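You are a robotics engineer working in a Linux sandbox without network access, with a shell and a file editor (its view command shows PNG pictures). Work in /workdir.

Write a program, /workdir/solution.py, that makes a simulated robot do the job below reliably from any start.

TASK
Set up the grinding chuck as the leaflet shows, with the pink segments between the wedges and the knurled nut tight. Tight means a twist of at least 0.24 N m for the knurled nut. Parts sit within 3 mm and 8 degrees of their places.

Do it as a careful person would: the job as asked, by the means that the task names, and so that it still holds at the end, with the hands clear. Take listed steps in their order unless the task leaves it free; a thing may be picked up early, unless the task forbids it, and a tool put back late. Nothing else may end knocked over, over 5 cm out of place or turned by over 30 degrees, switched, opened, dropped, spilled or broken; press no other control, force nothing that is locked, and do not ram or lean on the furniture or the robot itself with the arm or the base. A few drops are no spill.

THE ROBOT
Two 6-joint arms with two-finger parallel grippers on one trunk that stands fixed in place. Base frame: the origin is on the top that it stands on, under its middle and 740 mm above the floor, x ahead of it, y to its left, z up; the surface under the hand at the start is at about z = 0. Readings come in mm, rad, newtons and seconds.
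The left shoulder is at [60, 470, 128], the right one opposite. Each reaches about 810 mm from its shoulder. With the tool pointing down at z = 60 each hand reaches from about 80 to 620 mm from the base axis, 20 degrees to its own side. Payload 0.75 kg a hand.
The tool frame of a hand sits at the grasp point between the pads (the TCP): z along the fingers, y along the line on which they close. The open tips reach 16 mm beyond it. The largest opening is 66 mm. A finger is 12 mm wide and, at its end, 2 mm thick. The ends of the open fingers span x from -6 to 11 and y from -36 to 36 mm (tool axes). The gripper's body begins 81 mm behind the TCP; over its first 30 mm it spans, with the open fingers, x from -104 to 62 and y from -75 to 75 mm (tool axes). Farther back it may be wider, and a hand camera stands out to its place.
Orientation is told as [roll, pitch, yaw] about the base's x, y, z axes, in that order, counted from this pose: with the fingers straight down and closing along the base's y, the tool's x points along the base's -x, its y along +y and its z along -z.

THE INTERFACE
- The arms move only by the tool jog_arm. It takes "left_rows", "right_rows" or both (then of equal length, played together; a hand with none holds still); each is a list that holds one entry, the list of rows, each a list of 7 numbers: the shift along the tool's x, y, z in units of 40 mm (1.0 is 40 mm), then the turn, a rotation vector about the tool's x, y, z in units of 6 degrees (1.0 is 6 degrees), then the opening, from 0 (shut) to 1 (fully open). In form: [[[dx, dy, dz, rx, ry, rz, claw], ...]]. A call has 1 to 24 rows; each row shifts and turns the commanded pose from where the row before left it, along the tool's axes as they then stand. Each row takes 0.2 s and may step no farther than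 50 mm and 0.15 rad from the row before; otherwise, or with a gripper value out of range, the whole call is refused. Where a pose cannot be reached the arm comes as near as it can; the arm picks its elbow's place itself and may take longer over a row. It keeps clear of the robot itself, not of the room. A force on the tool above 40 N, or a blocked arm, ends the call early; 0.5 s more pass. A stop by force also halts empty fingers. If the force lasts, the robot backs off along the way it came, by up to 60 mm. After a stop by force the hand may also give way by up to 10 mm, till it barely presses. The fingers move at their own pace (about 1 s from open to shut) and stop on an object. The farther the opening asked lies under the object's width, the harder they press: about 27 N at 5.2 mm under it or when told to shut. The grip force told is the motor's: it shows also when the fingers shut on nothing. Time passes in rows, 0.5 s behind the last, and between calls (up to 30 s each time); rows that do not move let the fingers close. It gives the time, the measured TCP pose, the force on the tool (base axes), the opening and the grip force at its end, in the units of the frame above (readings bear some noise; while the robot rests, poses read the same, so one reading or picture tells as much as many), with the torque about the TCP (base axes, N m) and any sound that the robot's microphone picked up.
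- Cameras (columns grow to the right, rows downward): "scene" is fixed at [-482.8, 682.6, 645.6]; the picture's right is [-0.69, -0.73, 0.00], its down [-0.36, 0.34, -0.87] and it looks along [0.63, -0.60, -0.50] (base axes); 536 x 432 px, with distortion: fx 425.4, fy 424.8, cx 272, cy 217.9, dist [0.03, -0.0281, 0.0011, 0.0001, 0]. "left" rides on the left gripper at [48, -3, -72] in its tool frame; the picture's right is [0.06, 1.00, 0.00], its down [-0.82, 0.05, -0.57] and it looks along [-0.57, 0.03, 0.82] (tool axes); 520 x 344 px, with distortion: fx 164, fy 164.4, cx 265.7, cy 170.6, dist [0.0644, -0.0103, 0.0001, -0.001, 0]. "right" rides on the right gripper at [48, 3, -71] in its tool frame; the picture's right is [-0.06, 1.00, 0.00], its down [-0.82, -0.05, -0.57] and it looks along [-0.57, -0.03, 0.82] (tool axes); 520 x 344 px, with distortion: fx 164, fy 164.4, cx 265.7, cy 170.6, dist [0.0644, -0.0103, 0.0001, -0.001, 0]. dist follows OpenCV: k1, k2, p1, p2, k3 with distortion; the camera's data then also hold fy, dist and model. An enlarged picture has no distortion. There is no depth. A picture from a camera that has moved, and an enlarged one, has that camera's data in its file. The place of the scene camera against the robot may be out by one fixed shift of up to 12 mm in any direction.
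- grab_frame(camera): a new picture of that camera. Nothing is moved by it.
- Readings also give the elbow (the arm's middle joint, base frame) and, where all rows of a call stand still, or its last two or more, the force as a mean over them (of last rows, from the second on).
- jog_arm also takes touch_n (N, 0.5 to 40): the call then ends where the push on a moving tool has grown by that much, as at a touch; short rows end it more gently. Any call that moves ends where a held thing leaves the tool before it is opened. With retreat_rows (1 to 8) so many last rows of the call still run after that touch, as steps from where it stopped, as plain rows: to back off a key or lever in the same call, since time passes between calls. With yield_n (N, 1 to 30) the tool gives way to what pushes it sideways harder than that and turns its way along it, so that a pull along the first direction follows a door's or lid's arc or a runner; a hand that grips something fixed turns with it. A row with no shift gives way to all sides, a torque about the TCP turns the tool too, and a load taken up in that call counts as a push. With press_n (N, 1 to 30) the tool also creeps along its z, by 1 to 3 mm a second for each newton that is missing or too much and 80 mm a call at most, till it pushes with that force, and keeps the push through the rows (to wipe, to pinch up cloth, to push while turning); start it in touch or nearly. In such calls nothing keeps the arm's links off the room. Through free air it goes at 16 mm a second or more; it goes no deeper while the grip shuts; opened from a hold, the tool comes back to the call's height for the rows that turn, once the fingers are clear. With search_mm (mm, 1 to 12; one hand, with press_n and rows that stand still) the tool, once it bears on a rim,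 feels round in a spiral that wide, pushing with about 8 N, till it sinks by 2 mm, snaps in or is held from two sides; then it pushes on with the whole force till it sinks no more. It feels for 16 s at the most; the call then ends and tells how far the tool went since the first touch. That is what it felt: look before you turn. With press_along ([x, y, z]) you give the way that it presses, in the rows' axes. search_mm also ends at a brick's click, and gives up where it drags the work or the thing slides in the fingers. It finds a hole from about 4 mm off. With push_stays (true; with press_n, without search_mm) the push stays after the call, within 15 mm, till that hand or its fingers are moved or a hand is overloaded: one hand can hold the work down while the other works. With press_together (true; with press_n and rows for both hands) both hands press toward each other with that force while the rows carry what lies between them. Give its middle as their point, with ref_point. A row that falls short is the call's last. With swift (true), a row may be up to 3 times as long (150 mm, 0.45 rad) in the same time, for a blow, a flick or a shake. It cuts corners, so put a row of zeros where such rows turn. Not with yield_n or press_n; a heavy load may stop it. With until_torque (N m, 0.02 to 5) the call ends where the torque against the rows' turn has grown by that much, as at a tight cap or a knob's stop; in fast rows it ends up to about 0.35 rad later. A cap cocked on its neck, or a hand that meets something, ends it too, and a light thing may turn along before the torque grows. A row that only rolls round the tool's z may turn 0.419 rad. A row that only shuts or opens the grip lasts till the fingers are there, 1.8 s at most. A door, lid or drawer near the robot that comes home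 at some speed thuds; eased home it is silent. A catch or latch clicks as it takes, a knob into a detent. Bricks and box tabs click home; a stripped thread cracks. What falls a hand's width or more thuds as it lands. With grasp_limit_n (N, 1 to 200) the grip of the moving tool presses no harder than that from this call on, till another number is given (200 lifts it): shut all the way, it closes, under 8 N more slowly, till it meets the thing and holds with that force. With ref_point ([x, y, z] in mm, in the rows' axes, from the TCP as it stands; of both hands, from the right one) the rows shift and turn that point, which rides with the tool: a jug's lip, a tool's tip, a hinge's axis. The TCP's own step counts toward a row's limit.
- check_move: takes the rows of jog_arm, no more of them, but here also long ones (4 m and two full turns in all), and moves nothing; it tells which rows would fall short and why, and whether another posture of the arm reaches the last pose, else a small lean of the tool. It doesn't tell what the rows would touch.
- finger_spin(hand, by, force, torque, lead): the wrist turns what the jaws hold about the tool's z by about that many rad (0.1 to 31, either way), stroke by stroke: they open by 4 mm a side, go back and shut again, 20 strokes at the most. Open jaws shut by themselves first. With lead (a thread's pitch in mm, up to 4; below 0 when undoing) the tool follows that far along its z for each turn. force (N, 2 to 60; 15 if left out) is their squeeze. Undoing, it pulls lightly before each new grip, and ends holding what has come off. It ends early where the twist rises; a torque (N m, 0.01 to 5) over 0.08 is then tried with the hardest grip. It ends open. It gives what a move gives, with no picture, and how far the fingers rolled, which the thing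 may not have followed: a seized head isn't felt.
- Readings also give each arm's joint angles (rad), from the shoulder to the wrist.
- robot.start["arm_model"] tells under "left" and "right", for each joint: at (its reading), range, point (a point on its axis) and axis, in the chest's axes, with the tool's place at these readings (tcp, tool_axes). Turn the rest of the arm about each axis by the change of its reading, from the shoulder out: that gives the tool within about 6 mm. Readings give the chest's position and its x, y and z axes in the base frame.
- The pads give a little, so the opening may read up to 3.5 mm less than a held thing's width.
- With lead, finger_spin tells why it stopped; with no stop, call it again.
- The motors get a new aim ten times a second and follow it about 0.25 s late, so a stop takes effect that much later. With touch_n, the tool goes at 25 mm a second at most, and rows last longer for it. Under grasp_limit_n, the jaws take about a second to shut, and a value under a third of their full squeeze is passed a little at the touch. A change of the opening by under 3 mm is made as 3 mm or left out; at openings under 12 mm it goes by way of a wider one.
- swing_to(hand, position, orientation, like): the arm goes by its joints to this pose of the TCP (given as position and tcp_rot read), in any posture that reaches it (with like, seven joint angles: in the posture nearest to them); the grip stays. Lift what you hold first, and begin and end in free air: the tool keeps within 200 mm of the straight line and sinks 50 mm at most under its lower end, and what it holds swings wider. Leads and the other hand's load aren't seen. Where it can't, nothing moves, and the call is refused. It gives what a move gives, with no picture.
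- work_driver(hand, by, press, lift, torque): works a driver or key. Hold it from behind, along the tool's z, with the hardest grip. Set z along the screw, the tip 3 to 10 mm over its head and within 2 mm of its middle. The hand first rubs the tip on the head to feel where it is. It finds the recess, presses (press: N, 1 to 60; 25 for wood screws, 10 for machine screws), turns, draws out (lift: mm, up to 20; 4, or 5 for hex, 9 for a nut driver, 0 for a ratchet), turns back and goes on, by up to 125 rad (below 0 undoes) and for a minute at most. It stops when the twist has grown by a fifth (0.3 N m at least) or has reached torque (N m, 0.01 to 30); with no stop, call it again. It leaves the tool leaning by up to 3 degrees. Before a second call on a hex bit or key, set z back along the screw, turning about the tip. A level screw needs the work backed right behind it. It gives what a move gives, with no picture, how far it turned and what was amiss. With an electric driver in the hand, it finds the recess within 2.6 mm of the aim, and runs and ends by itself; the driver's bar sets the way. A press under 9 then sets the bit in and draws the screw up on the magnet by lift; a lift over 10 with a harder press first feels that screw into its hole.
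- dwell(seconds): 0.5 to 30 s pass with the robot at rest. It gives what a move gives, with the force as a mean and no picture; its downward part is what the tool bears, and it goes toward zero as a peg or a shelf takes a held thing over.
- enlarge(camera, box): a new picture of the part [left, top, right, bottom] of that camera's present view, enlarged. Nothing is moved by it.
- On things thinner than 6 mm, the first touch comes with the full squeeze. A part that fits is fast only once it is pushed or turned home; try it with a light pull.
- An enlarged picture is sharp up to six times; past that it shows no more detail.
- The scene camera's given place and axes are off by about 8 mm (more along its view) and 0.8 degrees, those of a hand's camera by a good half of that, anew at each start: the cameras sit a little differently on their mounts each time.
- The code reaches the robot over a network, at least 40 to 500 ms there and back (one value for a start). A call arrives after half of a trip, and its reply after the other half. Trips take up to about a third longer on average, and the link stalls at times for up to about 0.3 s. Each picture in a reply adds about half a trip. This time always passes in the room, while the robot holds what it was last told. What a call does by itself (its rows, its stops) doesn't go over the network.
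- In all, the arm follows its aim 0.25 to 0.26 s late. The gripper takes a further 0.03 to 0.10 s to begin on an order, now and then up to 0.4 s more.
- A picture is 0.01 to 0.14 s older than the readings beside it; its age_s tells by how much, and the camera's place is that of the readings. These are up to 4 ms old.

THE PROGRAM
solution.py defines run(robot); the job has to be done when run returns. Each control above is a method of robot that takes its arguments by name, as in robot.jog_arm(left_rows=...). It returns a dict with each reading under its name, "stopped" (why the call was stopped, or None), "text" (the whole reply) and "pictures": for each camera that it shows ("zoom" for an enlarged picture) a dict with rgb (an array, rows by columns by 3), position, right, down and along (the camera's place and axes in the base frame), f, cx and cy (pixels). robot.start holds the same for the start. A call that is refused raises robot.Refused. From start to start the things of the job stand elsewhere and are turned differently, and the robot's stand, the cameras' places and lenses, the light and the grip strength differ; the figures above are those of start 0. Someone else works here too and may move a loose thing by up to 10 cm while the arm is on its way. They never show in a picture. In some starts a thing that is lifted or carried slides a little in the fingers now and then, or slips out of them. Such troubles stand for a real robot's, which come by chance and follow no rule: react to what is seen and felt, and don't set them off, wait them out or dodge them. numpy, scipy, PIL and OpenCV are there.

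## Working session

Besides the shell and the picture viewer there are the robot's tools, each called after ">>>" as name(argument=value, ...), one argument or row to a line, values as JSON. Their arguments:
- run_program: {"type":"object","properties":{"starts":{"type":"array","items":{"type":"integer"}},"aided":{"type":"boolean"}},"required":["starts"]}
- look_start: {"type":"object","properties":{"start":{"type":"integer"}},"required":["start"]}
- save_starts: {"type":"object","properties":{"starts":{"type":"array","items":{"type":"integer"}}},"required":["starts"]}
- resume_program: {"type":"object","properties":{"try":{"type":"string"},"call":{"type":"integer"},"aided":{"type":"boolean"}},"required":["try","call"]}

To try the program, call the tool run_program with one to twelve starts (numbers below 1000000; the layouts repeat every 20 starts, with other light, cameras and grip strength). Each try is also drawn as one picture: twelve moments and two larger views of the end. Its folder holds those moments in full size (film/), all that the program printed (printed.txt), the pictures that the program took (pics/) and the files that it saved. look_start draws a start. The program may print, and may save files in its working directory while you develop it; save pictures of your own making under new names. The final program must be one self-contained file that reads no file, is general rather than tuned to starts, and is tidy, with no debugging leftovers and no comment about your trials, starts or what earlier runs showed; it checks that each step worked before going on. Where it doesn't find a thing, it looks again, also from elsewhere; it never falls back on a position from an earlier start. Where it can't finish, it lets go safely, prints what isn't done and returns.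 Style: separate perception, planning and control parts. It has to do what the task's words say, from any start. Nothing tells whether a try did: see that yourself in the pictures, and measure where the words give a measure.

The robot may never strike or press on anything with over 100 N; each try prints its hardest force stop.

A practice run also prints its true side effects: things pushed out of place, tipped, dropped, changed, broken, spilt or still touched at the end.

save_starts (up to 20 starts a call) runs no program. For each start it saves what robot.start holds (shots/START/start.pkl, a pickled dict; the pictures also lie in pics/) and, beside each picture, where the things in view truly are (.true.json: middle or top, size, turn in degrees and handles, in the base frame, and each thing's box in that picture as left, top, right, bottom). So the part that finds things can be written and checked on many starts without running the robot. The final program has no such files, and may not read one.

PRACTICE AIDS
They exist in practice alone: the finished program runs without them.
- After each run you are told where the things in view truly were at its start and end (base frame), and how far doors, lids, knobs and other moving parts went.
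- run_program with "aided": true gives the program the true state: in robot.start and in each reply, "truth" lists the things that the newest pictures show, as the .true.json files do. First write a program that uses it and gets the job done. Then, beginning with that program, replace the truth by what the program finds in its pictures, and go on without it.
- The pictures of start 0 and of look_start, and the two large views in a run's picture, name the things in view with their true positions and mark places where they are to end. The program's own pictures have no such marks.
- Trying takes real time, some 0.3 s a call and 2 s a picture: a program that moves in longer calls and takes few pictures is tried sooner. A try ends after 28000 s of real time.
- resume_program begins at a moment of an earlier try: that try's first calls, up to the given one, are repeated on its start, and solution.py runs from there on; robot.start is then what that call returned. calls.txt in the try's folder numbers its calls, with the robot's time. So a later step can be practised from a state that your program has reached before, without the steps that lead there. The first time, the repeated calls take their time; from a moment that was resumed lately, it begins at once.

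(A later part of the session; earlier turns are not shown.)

>>> run_program(
  starts=[1041,2063,3086,4108,5130,6151,7173,8194,9217,10239,11244,12269],
)

```text
start 1041: the program ran to its end; ended at 969 s after 755 calls; force stops 0; side effects: none; picture: runs/042_start1041/film.png
truly, at the start (base frame, mm): steel wedge middle [25.0, -90.0, 11.0], turned 26.0 degrees; grinding segment middle [159.0, 134.0, 32.0], turned 19.0 degrees; steel wedge middle [187.0, -214.0, 11.0], turned -12.0 degrees; grinding segment middle [45.0, 116.0, 32.0], turned 2.0 degrees; steel wedge middle [45.0, -332.0, 11.0], turned 36.0 degrees; grinding segment middle [33.0, 320.0, 32.0], turned -68.0 degrees; steel wedge middle [192.0, -164.0, 11.0], turned 143.0 degrees; grinding segment middle [105.0, 179.0, 32.0], turned -23.0 degrees; steel wedge middle [196.0, -271.0, 11.0], turned 13.0 degrees; grinding segment middle [43.0, 262.0, 32.0], turned 115.0 degrees; steel wedge middle [204.0, -338.0, 11.0], turned 19.0 degrees; grinding segment middle [110.0, 344.0, 32.0], turned -117.0 degrees; star clamp middle [247.0, 347.0, 8.0], turned -14.0 degrees; thick washer middle [256.0, -141.0, 4.0], turned 59.0 degrees; knurled nut middle [292.0, -280.0, 8.0], turned -110.0 degrees; leaflet middle [392.0, 1.0, 133.0], turned -91.0 degrees
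truly, at the end (base frame, mm): steel wedge middle [217.0, 29.0, 25.0], turned 30.0 degrees; grinding segment middle [134.0, 51.0, 46.0], turned 121.0 degrees; steel wedge middle [165.0, 59.0, 25.0], turned 89.0 degrees; grinding segment middle [195.0, 51.0, 46.0], turned 60.0 degrees; steel wedge middle [217.0, -30.0, 25.0], turned -30.0 degrees; grinding segment middle [194.0, -53.0, 46.0], turned -60.0 degrees; steel wedge middle [113.0, 29.0, 25.0], turned 150.0 degrees; grinding segment middle [134.0, -52.0, 46.0], turned -120.0 degrees; steel wedge middle [165.0, -60.0, 25.0], turned -90.0 degrees; grinding segment middle [105.0, -1.0, 46.0], turned 180.0 degrees; steel wedge middle [113.0, -30.0, 25.0], turned -150.0 degrees; grinding segment middle [225.0, -1.0, 46.0], turned 0.0 degrees; star clamp middle [165.0, 0.0, 44.0], turned -30.0 degrees; thick washer middle [164.0, -1.0, 56.0], turned -32.0 degrees; knurled nut middle [165.0, -1.0, 67.0], turned -27.0 degrees; chuck body middle [165.0, -1.0, 34.0], turned -90.0 degrees

start 2063: the program ran to its end; ended at 981 s after 706 calls; force stops 2, the hardest at 40 N; side effects: none; picture: runs/042_start2063/film.png
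truly, at the start (base frame, mm): steel wedge middle [55.0, -144.0, 11.0], turned -160.0 degrees; grinding segment middle [170.0, 174.0, 32.0], turned 32.0 degrees; steel wedge middle [75.0, -236.0, 11.0], turned 115.0 degrees; grinding segment middle [9.0, 208.0, 32.0], turned 23.0 degrees; steel wedge middle [21.0, -283.0, 11.0], turned 5.0 degrees; grinding segment middle [134.0, 349.0, 32.0], turned -32.0 degrees; steel wedge middle [139.0, -169.0, 11.0], turned 35.0 degrees; grinding segment middle [18.0, 104.0, 32.0], turned -41.0 degrees; steel wedge middle [198.0, -276.0, 11.0], turned -1.0 degrees; grinding segment middle [104.0, 181.0, 32.0], turned -8.0 degrees; steel wedge middle [200.0, -325.0, 11.0], turned 2.0 degrees; grinding segment middle [-11.0, 282.0, 32.0], turned -20.0 degrees; star clamp middle [309.0, 345.0, 8.0], turned 99.0 degrees; thick washer middle [-12.0, -88.0, 4.0], turned 11.0 degrees; knurled nut middle [222.0, -189.0, 8.0], turned -87.0 degrees
truly, at the end (base frame, mm): steel wedge middle [113.0, -30.0, 25.0], turned -150.0 degrees; grinding segment middle [135.0, 51.0, 46.0], turned 120.0 degrees; steel wedge middle [113.0, 29.0, 25.0], turned 150.0 degrees; grinding segment middle [194.0, 50.0, 46.0], turned 60.0 degrees; steel wedge middle [165.0, -60.0, 25.0], turned -90.0 degrees; grinding segment middle [225.0, -1.0, 46.0], turned 0.0 degrees; steel wedge middle [217.0, 29.0, 25.0], turned 30.0 degrees; grinding segment middle [105.0, -1.0, 46.0], turned 180.0 degrees; steel wedge middle [217.0, -30.0, 25.0], turned -29.0 degrees; grinding segment middle [195.0, -52.0, 46.0], turned -60.0 degrees; steel wedge middle [165.0, 59.0, 25.0], turned 90.0 degrees; grinding segment middle [135.0, -53.0, 46.0], turned -120.0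 degrees; star clamp middle [403.0, 313.0, 8.0], turned 99.0 degrees; thick washer middle [-12.0, -88.0, 4.0], turned 11.0 degrees; knurled nut middle [222.0, -189.0, 8.0], turned -87.0 degrees; leaflet middle [372.0, 2.0, 133.0], turned -90.0 degrees
Trying again: the star clamp is not where it was.
Looking round anew: the left arm stopped in row 3 (left hand): the force on the tool passed its limit at 40 N (the readings are from after the stop).
Looking round anew: the right arm fell short of its target.
Giving up: the left arm stopped in row 3 (left hand): the force on the tool passed its limit at 40 N (the readings are from after the stop).
Not done: 1 x star clamp not in place.
Not done: 1 x thick washer not in place.
Not done: 1 x knurled nut not in place.
Not done: the nut is not known to be tight; it took 0.00 N m.

start 3086: the program ran to its end; ended at 1278 s after 870 calls; force stops 0; side effects: none; picture: runs/042_start3086/film.png
truly, at the start (base frame, mm): steel wedge middle [27.0, -79.0, 11.0], turned 97.0 degrees; grinding segment middle [32.0, 132.0, 32.0], turned 20.0 degrees; steel wedge middle [6.0, -164.0, 11.0], turned 62.0 degrees; grinding segment middle [30.0, 243.0, 32.0], turned -19.0 degrees; steel wedge middle [-8.0, -291.0, 11.0], turned 32.0 degrees; grinding segment middle [2.0, 308.0, 32.0], turned 18.0 degrees; steel wedge middle [74.0, -144.0, 11.0], turned 20.0 degrees; grinding segment middle [91.0, 127.0, 32.0], turned -22.0 degrees; steel wedge middle [141.0, -231.0, 11.0], turned 121.0 degrees; grinding segment middle [150.0, 137.0, 32.0], turned -25.0 degrees; steel wedge middle [131.0, -287.0, 11.0], turned 3.0 degrees; star clamp middle [200.0, 263.0, 8.0], turned 72.0 degrees; thick washer middle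 [370.0, -266.0, 4.0], turned -14.0 degrees; knurled nut middle [243.0, -222.0, 8.0], turned -105.0 degrees; leaflet middle [391.0, 17.0, 133.0], turned -91.0 degrees
truly, at the end (base frame, mm): steel wedge middle [217.0, 30.0, 25.0], turned 30.0 degrees; grinding segment middle [194.0, -51.0, 46.0], turned -60.0 degrees; steel wedge middle [113.0, 30.0, 25.0], turned 150.0 degrees; grinding segment middle [136.0, 52.0, 46.0], turned 120.0 degrees; steel wedge middle [165.0, -60.0, 25.0], turned -90.0 degrees; grinding segment middle [224.0, 0.0, 46.0], turned 0.0 degrees; steel wedge middle [165.0, 60.0, 25.0], turned 90.0 degrees; grinding segment middle [196.0, 52.0, 46.0], turned 60.0 degrees; steel wedge middle [113.0, -30.0, 25.0], turned -150.0 degrees; grinding segment middle [105.0, -1.0, 46.0], turned -180.0 degrees; steel wedge middle [217.0, -31.0, 25.0], turned -30.0 degrees; grinding segment middle [135.0, -52.0, 46.0], turned -120.0 degrees; star clamp middle [166.0, 0.0, 44.0], turned 90.0 degrees; knurled nut middle [165.0, 0.0, 67.0], turned 5.0 degrees; leaflet middle [391.0, 17.0, 133.0], turned -91.0 degrees; chuck body middle [165.0, 0.0, 34.0], turned -90.0 degrees
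Trying again: the steel wedge is not where it was.
Trying again: the pink segment is not where it was.
Trying again: the left arm stopped in row 6 (left hand): the held thing left the tool.

start 4108: the program ran to its end; ended at 1003 s after 775 calls; force stops 0; side effects: none; picture: runs/042_start4108/film.png
truly, at the start (base frame, mm): steel wedge middle [38.0, -181.0, 11.0], turned 157.0 degrees; grinding segment middle [-10.0, 97.0, 32.0], turned -165.0 degrees; steel wedge middle [71.0, -249.0, 11.0], turned -9.0 degrees; grinding segment middle [146.0, 113.0, 32.0], turned -4.0 degrees; steel wedge middle [189.0, -350.0, 11.0], turned -17.0 degrees; steel wedge middle [95.0, -178.0, 11.0], turned -15.0 degrees; grinding segment middle [64.0, 95.0, 32.0], turned -36.0 degrees; steel wedge middle [236.0, -181.0, 11.0], turned -14.0 degrees; grinding segment middle [191.0, 85.0, 32.0], turned 7.0 degrees; steel wedge middle [65.0, -315.0, 11.0], turned 26.0 degrees; grinding segment middle [136.0, 233.0, 32.0], turned 0.0 degrees; star clamp middle [228.0, 302.0, 8.0], turned -95.0 degrees; thick washer middle [129.0, -338.0, 4.0], turned -64.0 degrees; knurled nut middle [184.0, -247.0, 8.0], turned -73.0 degrees; leaflet middle [372.0, -67.0, 133.0], turned -88.0 degrees; chuck body middle [165.0, -50.0, 34.0], turned -90.0 degrees
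truly, at the end (base frame, mm): steel wedge middle [113.0, -20.0, 25.0], turned 150.0 degrees; grinding segment middle [224.0, -50.0, 46.0], turned 0.0 degrees; steel wedge middle [165.0, 10.0, 25.0], turned 90.0 degrees; grinding segment middle [195.0, -102.0, 46.0], turned -60.0 degrees; steel wedge middle [165.0, -110.0, 25.0], turned -90.0 degrees; grinding segment middle [195.0, 2.0, 46.0], turned 61.0 degrees; steel wedge middle [113.0, -80.0, 25.0], turned -149.0 degrees; grinding segment middle [106.0, -50.0, 46.0], turned 180.0 degrees; steel wedge middle [217.0, -20.0, 25.0], turned 29.0 degrees; grinding segment middle [135.0, -103.0, 46.0], turned -120.0 degrees; steel wedge middle [217.0, -80.0, 25.0], turned -30.0 degrees; grinding segment middle [134.0, 2.0, 46.0], turned 120.0 degrees; star clamp middle [165.0, -49.0, 44.0], turned -150.0 degrees; knurled nut middle [165.0, -50.0, 67.0], turned 33.0 degrees; leaflet middle [372.0, -67.0, 133.0], turned -88.0 degrees; chuck body middle [165.0, -50.0, 34.0], turned -90.0 degrees
Trying again: the steel wedge is not where it was.

start 5130: the program ran to its end; ended at 876 s after 728 calls; force stops 0; side effects: none; picture: runs/042_start5130/film.png
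truly, at the start (base frame, mm): steel wedge middle [46.0, -115.0, 11.0], turned 137.0 degrees; grinding segment middle [51.0, 91.0, 32.0], turned -179.0 degrees; steel wedge middle [53.0, -202.0, 11.0], turned 139.0 degrees; grinding segment middle [0.0, 148.0, 32.0], turned -2.0 degrees; steel wedge middle [-2.0, -229.0, 11.0], turned -80.0 degrees; grinding segment middle [48.0, 236.0, 32.0], turned -17.0 degrees; steel wedge middle [204.0, -218.0, 11.0], turned 22.0 degrees; grinding segment middle [101.0, 80.0, 32.0], turned -16.0 degrees; steel wedge middle [67.0, -267.0, 11.0], turned 86.0 degrees; grinding segment middle [159.0, 94.0, 32.0], turned -7.0 degrees; steel wedge middle [228.0, -381.0, 11.0], turned -13.0 degrees; grinding segment middle [-4.0, 222.0, 32.0], turned 18.0 degrees; star clamp middle [203.0, 232.0, 8.0], turned -81.0 degrees; thick washer middle [221.0, -164.0, 4.0], turned -99.0 degrees; knurled nut middle [172.0, -278.0, 8.0], turned -83.0 degrees; leaflet middle [369.0, -131.0, 133.0], turned -87.0 degrees
truly, at the end (base frame, mm): steel wedge middle [113.0, -80.0, 25.0], turned -150.0 degrees; grinding segment middle [136.0, -102.0, 46.0], turned -120.0 degrees; steel wedge middle [113.0, -20.0, 25.0], turned 150.0 degrees; grinding segment middle [135.0, 2.0, 46.0], turned 120.0 degrees; steel wedge middle [217.0, -80.0, 25.0], turned -30.0 degrees; grinding segment middle [195.0, 2.0, 46.0], turned 60.0 degrees; steel wedge middle [217.0, -20.0, 25.0], turned 30.0 degrees; grinding segment middle [195.0, -102.0, 46.0], turned -60.0 degrees; steel wedge middle [165.0, 10.0, 25.0], turned 90.0 degrees; grinding segment middle [105.0, -50.0, 46.0], turned 180.0 degrees; steel wedge middle [165.0, -110.0, 25.0], turned -90.0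 degrees; grinding segment middle [225.0, -49.0, 46.0], turned 0.0 degrees; star clamp middle [165.0, -50.0, 44.0], turned -90.0 degrees; thick washer middle [164.0, -50.0, 56.0], turned -103.0 degrees; knurled nut middle [165.0, -50.0, 67.0], turned 6.0 degrees; leaflet middle [369.0, -131.0, 133.0], turned -87.0 degrees

start 6151: the program ran to its end; ended at 45 s after 32 calls; force stops 0; side effects: none; picture: runs/042_start6151/film.png
truly, at the start (base frame, mm): steel wedge middle [27.0, -133.0, 11.0], turned 3.0 degrees; grinding segment middle [23.0, 87.0, 32.0], turned -20.0 degrees; steel wedge middle [7.0, -245.0, 11.0], turned 142.0 degrees; grinding segment middle [176.0, 186.0, 32.0], turned -66.0 degrees; steel wedge middle [-12.0, -160.0, 11.0], turned 8.0 degrees; grinding segment middle [41.0, 343.0, 32.0], turned -24.0 degrees; steel wedge middle [77.0, -153.0, 11.0], turned 22.0 degrees; grinding segment middle [97.0, 174.0, 32.0], turned -4.0 degrees; steel wedge middle [260.0, -235.0, 11.0], turned -40.0 degrees; grinding segment middle [35.0, 174.0, 32.0], turned 5.0 degrees; steel wedge middle [99.0, -238.0, 11.0], turned 12.0 degrees; grinding segment middle [14.0, 261.0, 32.0], turned 40.0 degrees; star clamp middle [257.0, 308.0, 8.0], turned -14.0 degrees; thick washer middle [155.0, 136.0, 4.0], turned 113.0 degrees; knurled nut middle [208.0, -200.0, 8.0], turned 12.0 degrees
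truly, at the end (base frame, mm): steel wedge middle [27.0, -133.0, 11.0], turned 3.0 degrees; grinding segment middle [23.0, 87.0, 32.0], turned -20.0 degrees; steel wedge middle [7.0, -245.0, 11.0], turned 142.0 degrees; grinding segment middle [176.0, 186.0, 32.0], turned -66.0 degrees; steel wedge middle [-12.0, -160.0, 11.0], turned 8.0 degrees; grinding segment middle [41.0, 343.0, 32.0], turned -24.0 degrees; steel wedge middle [77.0, -153.0, 11.0], turned 22.0 degrees; grinding segment middle [97.0, 174.0, 32.0], turned -4.0 degrees; steel wedge middle [260.0, -235.0, 11.0], turned -40.0 degrees; grinding segment middle [35.0, 174.0, 32.0], turned 5.0 degrees; steel wedge middle [99.0, -238.0, 11.0], turned 12.0 degrees; grinding segment middle [14.0, 261.0, 32.0], turned 40.0 degrees; star clamp middle [257.0, 308.0, 8.0], turned -14.0 degrees; thick washer middle [155.0, 136.0, 4.0], turned 113.0 degrees; knurled nut middle [208.0, -200.0, 8.0], turned 12.0 degrees; chuck body middle [165.0, 0.0, 34.0], turned -90.0 degrees
Giving up: the right camera does not make out its fingers.
Not done: 6 x steel wedge not in place.
Not done: 6 x pink segment not in place.
Not done: 1 x star clamp not in place.
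Not done: 1 x thick washer not in place.
Not done: 1 x knurled nut not in place.
Not done: the nut is not known to be tight; it took 0.00 N m.

start 7173: the program ran to its end; ended at 897 s after 716 calls; force stops 0; side effects: none; picture: runs/042_start7173/film.png
truly, at the start (base frame, mm): steel wedge middle [17.0, -103.0, 11.0], turned 1.0 degrees; grinding segment middle [150.0, 240.0, 32.0], turned -1.0 degrees; steel wedge middle [205.0, -204.0, 11.0], turned 0.0 degrees; grinding segment middle [149.0, 173.0, 32.0], turned -32.0 degrees; steel wedge middle [24.0, -237.0, 11.0], turned 25.0 degrees; grinding segment middle [-1.0, 202.0, 32.0], turned 93.0 degrees; steel wedge middle [104.0, -140.0, 11.0], turned -105.0 degrees; grinding segment middle [208.0, 184.0, 32.0], turned -3.0 degrees; steel wedge middle [194.0, -263.0, 11.0], turned -15.0 degrees; grinding segment middle [103.0, 260.0, 32.0], turned 13.0 degrees; steel wedge middle [144.0, -251.0, 11.0], turned 49.0 degrees; grinding segment middle [5.0, 301.0, 32.0], turned -58.0 degrees; star clamp middle [316.0, 330.0, 8.0], turned 75.0 degrees; thick washer middle [269.0, -271.0, 4.0], turned 65.0 degrees; knurled nut middle [228.0, -148.0, 8.0], turned -64.0 degrees
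truly, at the end (base frame, mm): steel wedge middle [217.0, -30.0, 25.0], turned -30.0 degrees; grinding segment middle [225.0, 0.0, 46.0], turned 0.0 degrees; steel wedge middle [217.0, 30.0, 25.0], turned 30.0 degrees; grinding segment middle [195.0, 51.0, 46.0], turned 61.0 degrees; steel wedge middle [165.0, 59.0, 25.0], turned 90.0 degrees; grinding segment middle [105.0, -2.0, 46.0], turned -180.0 degrees; steel wedge middle [113.0, 29.0, 25.0], turned 150.0 degrees; grinding segment middle [135.0, -52.0, 46.0], turned -120.0 degrees; steel wedge middle [165.0, -60.0, 25.0], turned -90.0 degrees; grinding segment middle [196.0, -52.0, 46.0], turned -59.0 degrees; steel wedge middle [113.0, -31.0, 25.0], turned -150.0 degrees; grinding segment middle [135.0, 50.0, 46.0], turned 120.0 degrees; star clamp middle [165.0, -1.0, 44.0], turned 31.0 degrees; knurled nut middle [165.0, 0.0, 67.0], turned 10.0 degrees; punch case middle [25.0, -695.0, 9.0], turned -2.0 degrees; chuck body middle [165.0, 0.0, 34.0], turned -90.0 degrees

start 8194: the program ran to its end; ended at 1283 s after 957 calls; force stops 0; side effects: none; picture: runs/042_start8194/film.png
truly, at the start (base frame, mm): steel wedge middle [22.0, -106.0, 11.0], turned 27.0 degrees; grinding segment middle [34.0, 78.0, 32.0], turned -15.0 degrees; steel wedge middle [172.0, -209.0, 11.0], turned -1.0 degrees; grinding segment middle [20.0, 244.0, 32.0], turned 12.0 degrees; steel wedge middle [58.0, -254.0, 11.0], turned 19.0 degrees; grinding segment middle [155.0, 237.0, 32.0], turned 5.0 degrees; steel wedge middle [112.0, -124.0, 11.0], turned -125.0 degrees; grinding segment middle [206.0, 182.0, 32.0], turned -109.0 degrees; steel wedge middle [168.0, -124.0, 11.0], turned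 -28.0 degrees; grinding segment middle [25.0, 179.0, 32.0], turned -24.0 degrees; steel wedge middle [130.0, -297.0, 11.0], turned -19.0 degrees; grinding segment middle [158.0, 332.0, 32.0], turned -8.0 degrees; star clamp middle [270.0, 332.0, 8.0], turned 113.0 degrees; thick washer middle [276.0, -318.0, 4.0], turned -20.0 degrees; knurled nut middle [228.0, -242.0, 8.0], turned -75.0 degrees; leaflet middle [385.0, -12.0, 133.0], turned -94.0 degrees
truly, at the end (base frame, mm): steel wedge middle [113.0, 30.0, 25.0], turned 150.0 degrees; grinding segment middle [225.0, -1.0, 46.0], turned 0.0 degrees; steel wedge middle [113.0, -29.0, 25.0], turned -150.0 degrees; grinding segment middle [134.0, -51.0, 46.0], turned -120.0 degrees; steel wedge middle [217.0, 30.0, 25.0], turned 30.0 degrees; grinding segment middle [135.0, 52.0, 46.0], turned 120.0 degrees; steel wedge middle [165.0, -60.0, 25.0], turned -90.0 degrees; grinding segment middle [105.0, 0.0, 46.0], turned -180.0 degrees; steel wedge middle [165.0, 60.0, 25.0], turned 90.0 degrees; grinding segment middle [195.0, 50.0, 46.0], turned 60.0 degrees; steel wedge middle [217.0, -30.0, 25.0], turned -30.0 degrees; grinding segment middle [195.0, -53.0, 46.0], turned -61.0 degrees; star clamp middle [165.0, -1.0, 44.0], turned 29.0 degrees; knurled nut middle [165.0, 0.0, 67.0], turned 35.0 degrees; leaflet middle [385.0, -12.0, 133.0], turned -94.0 degrees; chuck body middle [165.0, 0.0, 34.0], turned -90.0 degrees
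Trying again: the right arm stopped in row 7 (right hand): the held thing left the tool.
Trying again: the right arm stopped in row 11 (right hand): the held thing left the tool.
Trying again: the steel wedge is not where it was.
Trying again: the right arm stopped in row 10 (right hand): the held thing left the tool.

start 9217: the program ran to its end; ended at 934 s after 744 calls; force stops 0; side effects: none; picture: runs/042_start9217/film.png
truly, at the start (base frame, mm): steel wedge middle [52.0, -82.0, 11.0], turned -37.0 degrees; grinding segment middle [14.0, 82.0, 32.0], turned -10.0 degrees; steel wedge middle [189.0, -259.0, 11.0], turned -25.0 degrees; grinding segment middle [24.0, 172.0, 32.0], turned 21.0 degrees; steel wedge middle [45.0, -297.0, 11.0], turned -178.0 degrees; grinding segment middle [35.0, 254.0, 32.0], turned -25.0 degrees; steel wedge middle [220.0, -141.0, 11.0], turned -78.0 degrees; grinding segment middle [97.0, 124.0, 32.0], turned -23.0 degrees; steel wedge middle [80.0, -211.0, 11.0], turned -11.0 degrees; grinding segment middle [98.0, 200.0, 32.0], turned 3.0 degrees; steel wedge middle [33.0, -207.0, 11.0], turned -5.0 degrees; grinding segment middle [23.0, 328.0, 32.0], turned -8.0 degrees; star clamp middle [201.0, 213.0, 8.0], turned -92.0 degrees; thick washer middle [310.0, -286.0, 4.0], turned -127.0 degrees; knurled nut middle [245.0, -260.0, 8.0], turned -86.0 degrees; leaflet middle [390.0, 18.0, 133.0], turned -89.0 degrees
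truly, at the end (base frame, mm): steel wedge middle [217.0, -30.0, 25.0], turned -31.0 degrees; grinding segment middle [225.0, -1.0, 46.0], turned -2.0 degrees; steel wedge middle [217.0, 30.0, 25.0], turned 30.0 degrees; grinding segment middle [105.0, 0.0, 46.0], turned 180.0 degrees; steel wedge middle [113.0, 30.0, 25.0], turned 150.0 degrees; grinding segment middle [196.0, 52.0, 46.0], turned 60.0 degrees; steel wedge middle [113.0, -30.0, 25.0], turned -149.0 degrees; grinding segment middle [135.0, -51.0, 46.0], turned -120.0 degrees; steel wedge middle [165.0, 60.0, 25.0], turned 91.0 degrees; grinding segment middle [136.0, 52.0, 46.0], turned 120.0 degrees; steel wedge middle [165.0, -60.0, 25.0], turned -90.0 degrees; grinding segment middle [195.0, -51.0, 46.0], turned -60.0 degrees; star clamp middle [166.0, 0.0, 44.0], turned -90.0 degrees; knurled nut middle [165.0, 0.0, 67.0], turned 17.0 degrees; leaflet middle [390.0, 18.0, 133.0], turned -89.0 degrees; chuck body middle [165.0, 0.0, 34.0], turned -90.0 degrees

start 10239: the program ran to its end; ended at 1217 s after 878 calls; force stops 0; side effects: none; picture: runs/042_start10239/film.png
truly, at the start (base frame, mm): steel wedge middle [47.0, -170.0, 11.0], turned -43.0 degrees; grinding segment middle [148.0, 143.0, 32.0], turned -11.0 degrees; steel wedge middle [-13.0, -125.0, 11.0], turned 7.0 degrees; grinding segment middle [-3.0, 241.0, 32.0], turned -37.0 degrees; steel wedge middle [-2.0, -293.0, 11.0], turned 39.0 degrees; grinding segment middle [27.0, 314.0, 32.0], turned -12.0 degrees; steel wedge middle [47.0, -108.0, 11.0], turned 26.0 degrees; grinding segment middle [-4.0, 90.0, 32.0], turned -27.0 degrees; steel wedge middle [181.0, -260.0, 11.0], turned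 144.0 degrees; grinding segment middle [95.0, 191.0, 32.0], turned 14.0 degrees; steel wedge middle [201.0, -331.0, 11.0], turned -4.0 degrees; grinding segment middle [159.0, 223.0, 32.0], turned 2.0 degrees; star clamp middle [226.0, 365.0, 8.0], turned 79.0 degrees; thick washer middle [187.0, -203.0, 4.0], turned 145.0 degrees; knurled nut middle [198.0, -136.0, 8.0], turned -146.0 degrees
truly, at the end (base frame, mm): steel wedge middle [113.0, 30.0, 25.0], turned 150.0 degrees; grinding segment middle [105.0, 0.0, 46.0], turned 180.0 degrees; steel wedge middle [217.0, -30.0, 25.0], turned -30.0 degrees; grinding segment middle [196.0, 52.0, 46.0], turned 60.0 degrees; steel wedge middle [165.0, -60.0, 25.0], turned -90.0 degrees; grinding segment middle [136.0, -51.0, 46.0], turned -120.0 degrees; steel wedge middle [217.0, 30.0, 25.0], turned 30.0 degrees; grinding segment middle [224.0, 0.0, 46.0], turned 0.0 degrees; steel wedge middle [113.0, -30.0, 25.0], turned -150.0 degrees; grinding segment middle [136.0, 53.0, 46.0], turned 120.0 degrees; steel wedge middle [165.0, 60.0, 25.0], turned 90.0 degrees; grinding segment middle [194.0, -51.0, 46.0], turned -60.0 degrees; star clamp middle [164.0, 1.0, 44.0], turned 29.0 degrees; thick washer middle [165.0, 1.0, 56.0], turned -152.0 degrees; knurled nut middle [165.0, 0.0, 67.0], turned -49.0 degrees; leaflet middle [377.0, -21.0, 133.0], turned -89.0 degrees
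Trying again: the right arm stopped in row 11 (right hand): the held thing left the tool.

start 11244: the program ran to its end; ended at 1239 s after 790 calls; force stops 0; side effects: none; picture: runs/042_start11244/film.png
truly, at the start (base frame, mm): steel wedge middle [165.0, -215.0, 11.0], turned 0.0 degrees; grinding segment middle [41.0, 147.0, 32.0], turned 115.0 degrees; grinding segment middle [11.0, 257.0, 32.0], turned -3.0 degrees; steel wedge middle [-1.0, -192.0, 11.0], turned 35.0 degrees; grinding segment middle [67.0, 331.0, 10.0], turned 135.0 degrees; steel wedge middle [226.0, -190.0, 11.0], turned -21.0 degrees; grinding segment middle [164.0, 218.0, 32.0], turned -26.0 degrees; steel wedge middle [124.0, -231.0, 11.0], turned -20.0 degrees; grinding segment middle [77.0, 242.0, 32.0], turned -35.0 degrees; steel wedge middle [31.0, -291.0, 11.0], turned -129.0 degrees; grinding segment middle [138.0, 305.0, 32.0], turned -9.0 degrees; star clamp middle [245.0, 376.0, 8.0], turned -103.0 degrees; thick washer middle [133.0, 143.0, 4.0], turned 27.0 degrees; knurled nut middle [226.0, -276.0, 8.0], turned -2.0 degrees
truly, at the end (base frame, mm): steel wedge middle [217.0, 30.0, 25.0], turned 30.0 degrees; grinding segment middle [105.0, 1.0, 46.0], turned 180.0 degrees; steel wedge middle [113.0, -30.0, 25.0], turned -150.0 degrees; grinding segment middle [136.0, -52.0, 46.0], turned -120.0 degrees; steel wedge middle [165.0, -59.0, 25.0], turned -90.0 degrees; grinding segment middle [225.0, -1.0, 46.0], turned 0.0 degrees; steel wedge middle [165.0, 60.0, 25.0], turned 90.0 degrees; grinding segment middle [195.0, 52.0, 46.0], turned 60.0 degrees; steel wedge middle [217.0, -30.0, 25.0], turned -30.0 degrees; grinding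 segment middle [195.0, -52.0, 46.0], turned -60.0 degrees; steel wedge middle [113.0, 30.0, 25.0], turned 150.0 degrees; grinding segment middle [136.0, 52.0, 46.0], turned 120.0 degrees; star clamp middle [165.0, 1.0, 44.0], turned -150.0 degrees; knurled nut middle [165.0, 0.0, 67.0], turned 21.0 degrees; leaflet middle [363.0, -74.0, 133.0], turned -90.0 degrees; chuck body middle [165.0, 0.0, 34.0], turned -90.0 degrees
Trying again: the steel wedge is not where it was.

start 12269: the program ran to its end; ended at 1034 s after 800 calls; force stops 0; side effects: none; picture: runs/042_start12269/film.png
truly, at the start (base frame, mm): steel wedge middle [60.0, -152.0, 11.0], turned 92.0 degrees; grinding segment middle [4.0, 124.0, 32.0], turned 27.0 degrees; steel wedge middle [22.0, -202.0, 11.0], turned 6.0 degrees; grinding segment middle [18.0, 222.0, 32.0], turned 8.0 degrees; steel wedge middle [174.0, -337.0, 11.0], turned -3.0 degrees; grinding segment middle [21.0, 325.0, 32.0], turned -1.0 degrees; steel wedge middle [139.0, -156.0, 11.0], turned -48.0 degrees; steel wedge middle [115.0, -208.0, 11.0], turned 14.0 degrees; grinding segment middle [174.0, 120.0, 32.0], turned -3.0 degrees; steel wedge middle [178.0, -242.0, 11.0], turned -43.0 degrees; star clamp middle [274.0, 323.0, 8.0], turned -31.0 degrees; thick washer middle [-12.0, -88.0, 4.0], turned -165.0 degrees; knurled nut middle [217.0, -132.0, 8.0], turned -125.0 degrees; leaflet middle [372.0, -10.0, 133.0], turned -92.0 degrees; chuck body middle [165.0, 0.0, 34.0], turned -90.0 degrees
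truly, at the end (base frame, mm): steel wedge middle [114.0, 30.0, 25.0], turned 150.0 degrees; grinding segment middle [106.0, 0.0, 46.0], turned 180.0 degrees; steel wedge middle [113.0, -30.0, 25.0], turned -150.0 degrees; grinding segment middle [195.0, 52.0, 46.0], turned 60.0 degrees; steel wedge middle [165.0, 60.0, 25.0], turned 90.0 degrees; grinding segment middle [194.0, -51.0, 46.0], turned -60.0 degrees; steel wedge middle [217.0, -30.0, 25.0], turned -30.0 degrees; grinding segment middle [135.0, -52.0, 46.0], turned -120.0 degrees; steel wedge middle [165.0, -60.0, 25.0], turned -90.0 degrees; grinding segment middle [135.0, 52.0, 46.0], turned 120.0 degrees; steel wedge middle [217.0, 30.0, 25.0], turned 30.0 degrees; grinding segment middle [224.0, 0.0, 46.0], turned 0.0 degrees; star clamp middle [164.0, 0.0, 44.0], turned -90.0 degrees; knurled nut middle [165.0, 0.0, 67.0], turned -18.0 degrees; leaflet middle [372.0, -10.0, 133.0], turned -92.0 degrees; chuck body middle [165.0, 0.0, 34.0], turned -90.0 degrees
Trying again: the steel wedge is not where it was.
Trying again: the left arm stopped in row 13 (left hand): the held thing left the tool.
Trying again: the hand would meet the robot at the pink segment.
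```

```bash
cd /workdir; for d in runs/042_*; do case $d in *2063|*6151) ;; *) rm -rf $d/pics;; esac; done; ls runs/042_start6151/pics | tr '\n' ' '; cat > dev/mont.py <<'E'
import cv2,glob,sys,numpy as np
d,a,b=sys.argv[1],int(sys.argv[2]),int(sys.argv[3]); w=int(sys.argv[4]) if len(sys.argv)>4 else 420
fs=[(int(f.split('/')[-1].split('_')[0]),f) for f in glob.glob(f'/workdir/runs/{d}/pics/*_zoom.png')]; ims=[]
for n,f in sorted(fs):
    if a<=n<=b:
        im=cv2.resize(cv2.imread(f),(w,w*2//3),interpolation=cv2.INTER_AREA); cv2.putText(im,str(n),(5,20),0,.7,(0,0,255),2); ims.append(im)
c=max(1,1700//w); ims=ims[:c*6]; ims+=[ims[0]*0]*(-len(ims)%c)
cv2.imwrite('/workdir/v/a.png',np.vstack([np.hstack(ims[i:i+c]) for i in range(0,len(ims),c)]))
E
python3 dev/mont.py 042_start6151 0 100; cat src/c_fit.py; grep -n "def fit_fingers" -A16 src/d_find.py
```

```text
000_left.json 000_left.png 000_right.json 000_right.png 000_scene.json 000_scene.png 011_zoom.json 011_zoom.png 015_zoom.json 015_zoom.png 019_zoom.json 019_zoom.png 022_zoom.json 022_zoom.png 026_zoom.json 026_zoom.png 029_zoom.json 029_zoom.png 033_zoom.json 033_zoom.png 036_zoom.json 036_zoom.png 

# ------------------------------------------------------------------- perception: model fitting

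class Picture:
    """One enlarged, and so undistorted, picture."""

    def __init__(self, data):
        self.rgb = data["rgb"]
        self.f = np.array([data["f"], data.get("fy", data["f"])], float)
        self.centre = np.array([data["cx"], data["cy"]]) - 0.5
        self.size = np.array(self.rgb.shape[1::-1])
        r, g, b = np.moveaxis(np.log(self.rgb.astype(np.float32) + 20), 2, 0)
        self.tones = np.dstack([(r + g + b) / 3, 1.2 * (r - b), 0.7 * (r + b - 2 * g)])

    def project(self, points):
        return points[..., :2] / np.maximum(points[..., 2:], 1.0) * self.f + self.centre

    def holds(self, pixels, border):
        return ((pixels > border) & (pixels < self.size - 1 - border)).all(-1)

    def sample(self, pixels, image=None):
        pixels = pixels.astype(np.float32)
        return cv2.remap(self.tones if image is None else image, pixels[..., 0], pixels[..., 1], cv2.INTER_LINEAR,
                         borderMode=cv2.BORDER_REPLICATE)

    def silhouette(self, triangles):
        """Mask of what these triangles, given in the camera's frame, cover."""
        mask = np.zeros(self.size[::-1], np.uint8)
        for corners in self.project(triangles[(triangles[..., 2] > 5).all(1)]):
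            cv2.fillConvexPoly(mask, np.round(corners * 8).astype(np.int32), 1, shift=3)
        return mask

    def edges_across(self, pixels, along, reach, blur):
        """Offsets and strengths of the five best edges found square to each piece of line."""
        across = np.c_[-along[:, 1], along[:, 0]]
        half = int(np.ceil(reach + 2 * blur + 1))
        steps = np.arange(-half, half + 1.0)
        grid = pixels[:, None] + steps[:, None] * across[:, None]
        profile = sum(self.sample(grid + k * max(1, 0.8 * blur) * along[:, None]) for k in range(-2, 3)) / 5
        slope = np.linalg.norm(gaussian_filter1d(profile, blur, axis=1, order=1, mode="nearest"), axis=2)
        slope *= 2.5 * np.sqrt(blur * blur + 0.6) * self.holds(grid, 1)
        a, b, c = slope[:, :-2], slope[:, 1:-1], slope[:, 2:]
        peaks = np.where((b > a) & (b >= c) & (a > 0) & (c > 0) & (np.abs(steps[1:-1]) <= reach), b, 0)
        best = np.argsort(-peaks, 1)[:, :5]
        a, b, c, peaks = (np.take_along_axis(x, best, 1) for x in (a, b, c, peaks))
        return across, steps[1:-1][best] + (peaks > 0) * 0.5 * (a - c) / np.minimum(a - 2 * b + c, -1e-9), peaks


class Shot:
    """The pictures that a hand's camera took from one place, sharpest first."""

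    def __init__(self, pictures, joints, gap, calibration):
        self.pictures = sorted(pictures, key=lambda p: -p.f[0])
        self.joints, self.gap, self.calibration = joints, gap, calibration
        self.fingers = finger_triangles(gap)
        self.update()

    def update(self):
        self.hand = self.calibration.hand(self.joints)
        self.camera = self.hand @ self.calibration.mount

    def on_plane(self, picture, pixel, height):
        """The point of the level plane at this height that a pixel shows."""
        ray = self.camera[:3, :3] @ np.r_[(pixel - picture.centre) / picture.f, 1]
        return self.camera[:3, 3] + ray * (height - self.camera[2, 3]) / min(ray[2], -0.05)

    def sees(self, points):
        """Which of these points of the room lie in a picture and not behind the fingers."""
        local = apply(inv(self.camera), points)
        inside = np.any([p.holds(p.project(local), 3) for p in self.pictures], 0) & (local[:, 2] > 10)
        inside[inside] = ~hidden(local[inside], apply(inv(self.calibration.mount), self.fingers))
        return inside


def hidden(points, triangles, slack=2.0):
    """Which points lie behind a triangle; all in the camera's frame."""
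    if not len(triangles) or not len(points):
        return np.zeros(len(points), bool)
    a, b, c = triangles.swapaxes(0, 1)
    dual = np.stack([np.cross(b, c), np.cross(c, a), np.cross(a, b)])
    volume = (dual[0] * a).sum(1)
    front = volume < -1e-6
    dual = (dual[:, front] / volume[front, None]).astype(np.float32)
    nearer = (points * (1 - slack / np.linalg.norm(points, axis=1))[:, None]).astype(np.float32)
    u, v, w = (nearer @ d.T for d in dual)
    return ((u >= 0) & (v >= 0) & (w >= 0) & (u + v + w > 1)).any(1)


def visible_points(shot, shape, T, blockers):
    to_camera = inv(shot.camera)
    chosen = shape.facing((inv(T) @ shot.camera)[:3, 3])
    if not len(shape.triangles):
        return chosen
    chosen = chosen[shot.sees(apply(T, shape.points[chosen]))]
    triangles = apply(to_camera, np.vstack([apply(T, shape.triangles), blockers]))
    return chosen[~hidden(apply(to_camera @ T, shape.points[chosen]), triangles)]


class Match:
    """The edges in one picture that may belong to some points of a shape; scale is their doubt in rad."""

    def __init__(self, shot, picture, shape, chosen, T, scale):
        self.picture, self.to_camera, self.points = picture, inv(shot.camera), shape.points[chosen]
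        local = apply(self.to_camera @ T, self.points)
        pixels = picture.project(local)
        along = picture.project(apply(self.to_camera @ T, self.points + 0.1 * shape.tangent[chosen])) - pixels
        self.sigma = max(0.7, scale * picture.f[0])
        self.across, offsets, strength = picture.edges_across(
            pixels, unit(along), max(3, 3.5 * scale * picture.f[0]), max(0.8, 0.35 * scale * picture.f[0]))
        self.places = (pixels * self.across).sum(1)[:, None] + offsets
        self.trust = strength ** 2 / (strength ** 2 + 0.06 ** 2) * np.sqrt(strength / (strength + 0.1))
        foreshortening = np.linalg.norm(along, axis=1) * local[:, 2] / (0.1 * picture.f[0])
        self.weight = shape.weight[chosen] * np.minimum(1, 1.3 * foreshortening)

    def equations(self, T):
        """Normal equations for a small move of the shape in its own frame, and how well it agrees now."""
        T = self.to_camera @ T
        local = apply(T, self.points)
        misses = self.places - (self.picture.project(local) * self.across).sum(1)[:, None]
        belief = self.trust * np.exp(-0.5 * (misses / self.sigma) ** 2)
        total = belief.sum(1)
        miss = (belief * misses).sum(1) / (total + 1e-12)
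        slope = self.across * self.picture.f / local[:, 2:]
        shift = np.c_[slope, -(slope * local[:, :2]).sum(1) / local[:, 2]] @ T[:3, :3]
        J = np.c_[shift, np.cross(self.points, shift)]
        weighted = J * (total / (total + 0.15) * self.weight / (2 * self.sigma) ** 2)[:, None]
        return weighted.T @ J, weighted.T @ miss, belief.max(1) @ self.weight


class Fit:
    """A shape's pose, the share of its edges that were found, their number, and the pose's information."""

    def __init__(self, T, score=0.0, support=0.0, information=None):
        self.pose, self.score, self.support, self.information = T, score, support, information


def doubt(x, y, z, roll, pitch, yaw):
    """Information matrix for standard deviations in mm and degrees along a shape's own axes."""
    return np.diag(1 / np.r_[x, y, z, np.radians([roll, pitch, yaw])] ** 2)


def table_doubt(T, sideways, height, lean, yaw):
    """The same for standard deviations along and about the room's axes, of a shape at T."""
    axes = np.kron(np.eye(2), T[:3, :3])
    return axes.T @ doubt(sideways, sideways, height, lean, lean, yaw) @ axes


def fit(shots, shape, T, prior, scales, blockers=NO_TRIANGLES, anchor=None):
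    """Pull a shape onto the edges in the shots, coarse to fine (scales in mrad), tied to anchor by prior."""
    anchor = T if anchor is None else anchor
    result = Fit(T)
    for scale in scales:
        matches = []
        for shot in shots:
            chosen = visible_points(shot, shape, T, blockers)
            for picture in shot.pictures:
                inside = picture.holds(picture.project(apply(inv(shot.camera) @ T, shape.points[chosen])), 4)
                if inside.any():
                    matches.append(Match(shot, picture, shape, chosen[inside], T, scale / 1000))
                chosen = chosen[~inside]
        if not matches:
            return Fit(T)
        for _ in range(5):
            H, b, agreement = (sum(terms) for terms in zip(*(m.equations(T) for m in matches)))
            T = T @ twist(1.3 * np.linalg.solve(H + prior, b + prior @ untwist(inv(T) @ anchor)))
        support = sum(m.weight.sum() for m in matches)
        result = Fit(T, agreement / support, support, H)
    return result


def best_fit(shots, shape, guesses, prior, coarse, fine, blockers=NO_TRIANGLES, anchor=None, keep=2):
    """Fit all guesses coarsely, the most promising ones finely, and give the best."""
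    rough = [(fit(shots, shape, T, prior, coarse, blockers, anchor), T if anchor is None else anchor) for T in guesses]
    rough.sort(key=lambda pair: -pair[0].score)
    return max((fit(shots, shape, f.pose, prior, fine, blockers, a) for f, a in rough[:keep]), key=lambda f: f.score)


def refit(shot, shape, T, prior, blockers, others, clear=0.7):
    """Fit a shape that is probably still near T; a pose farther off, or near one of the others, must agree clearly better."""
    best = fit([shot], shape, T, prior, (5, 3, 2), blockers)
    rival = fit([shot], shape, T, prior, (20, 10, 5, 2), blockers)
    best = rival if rival.score > best.score + 0.02 else best
    if best.score < clear:
        rival = best_fit([shot], shape, others, prior, (20, 10), (5, 2), blockers)
    return rival if rival.score > best.score + 0.1 else best
5:def fit_fingers(shot):
6-    """Where the fingertips are seen to be; the camera may sit a centimetre off its stated place."""
7-    guesses = [shot.camera @ pose([x, 0, z]) @ inv(shot.calibration.mount) for x in (0, -3, 3) for z in (0, -8, 8)]
8-    return best_fit([shot], finger_outline(shot.gap), guesses, doubt(6, 6, 6, 0.7, 0.7, 0.9), (30, 15, 8), (5, 3, 2, 1),
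9-                    anchor=shot.hand)
10-
11-
12-def wood_colour(shots):
13-    """The commonest chroma in these shots."""
14-    chroma = np.vstack([p.tones[::6, ::6, 1:].reshape(-1, 2) for shot in shots for p in shot.pictures])
15-    warm = chroma[chroma[:, 0] > np.percentile(chroma[:, 0], 35)]
16-    return np.median(warm, 0)
17-
18-
19-def colour_shares(picture, wood):
20-    """For each colour, how much each pixel has of it, from 0 to 1."""
21-    chroma = cv2.GaussianBlur(picture.tones[..., 1:], (0, 0), 1.0)
```

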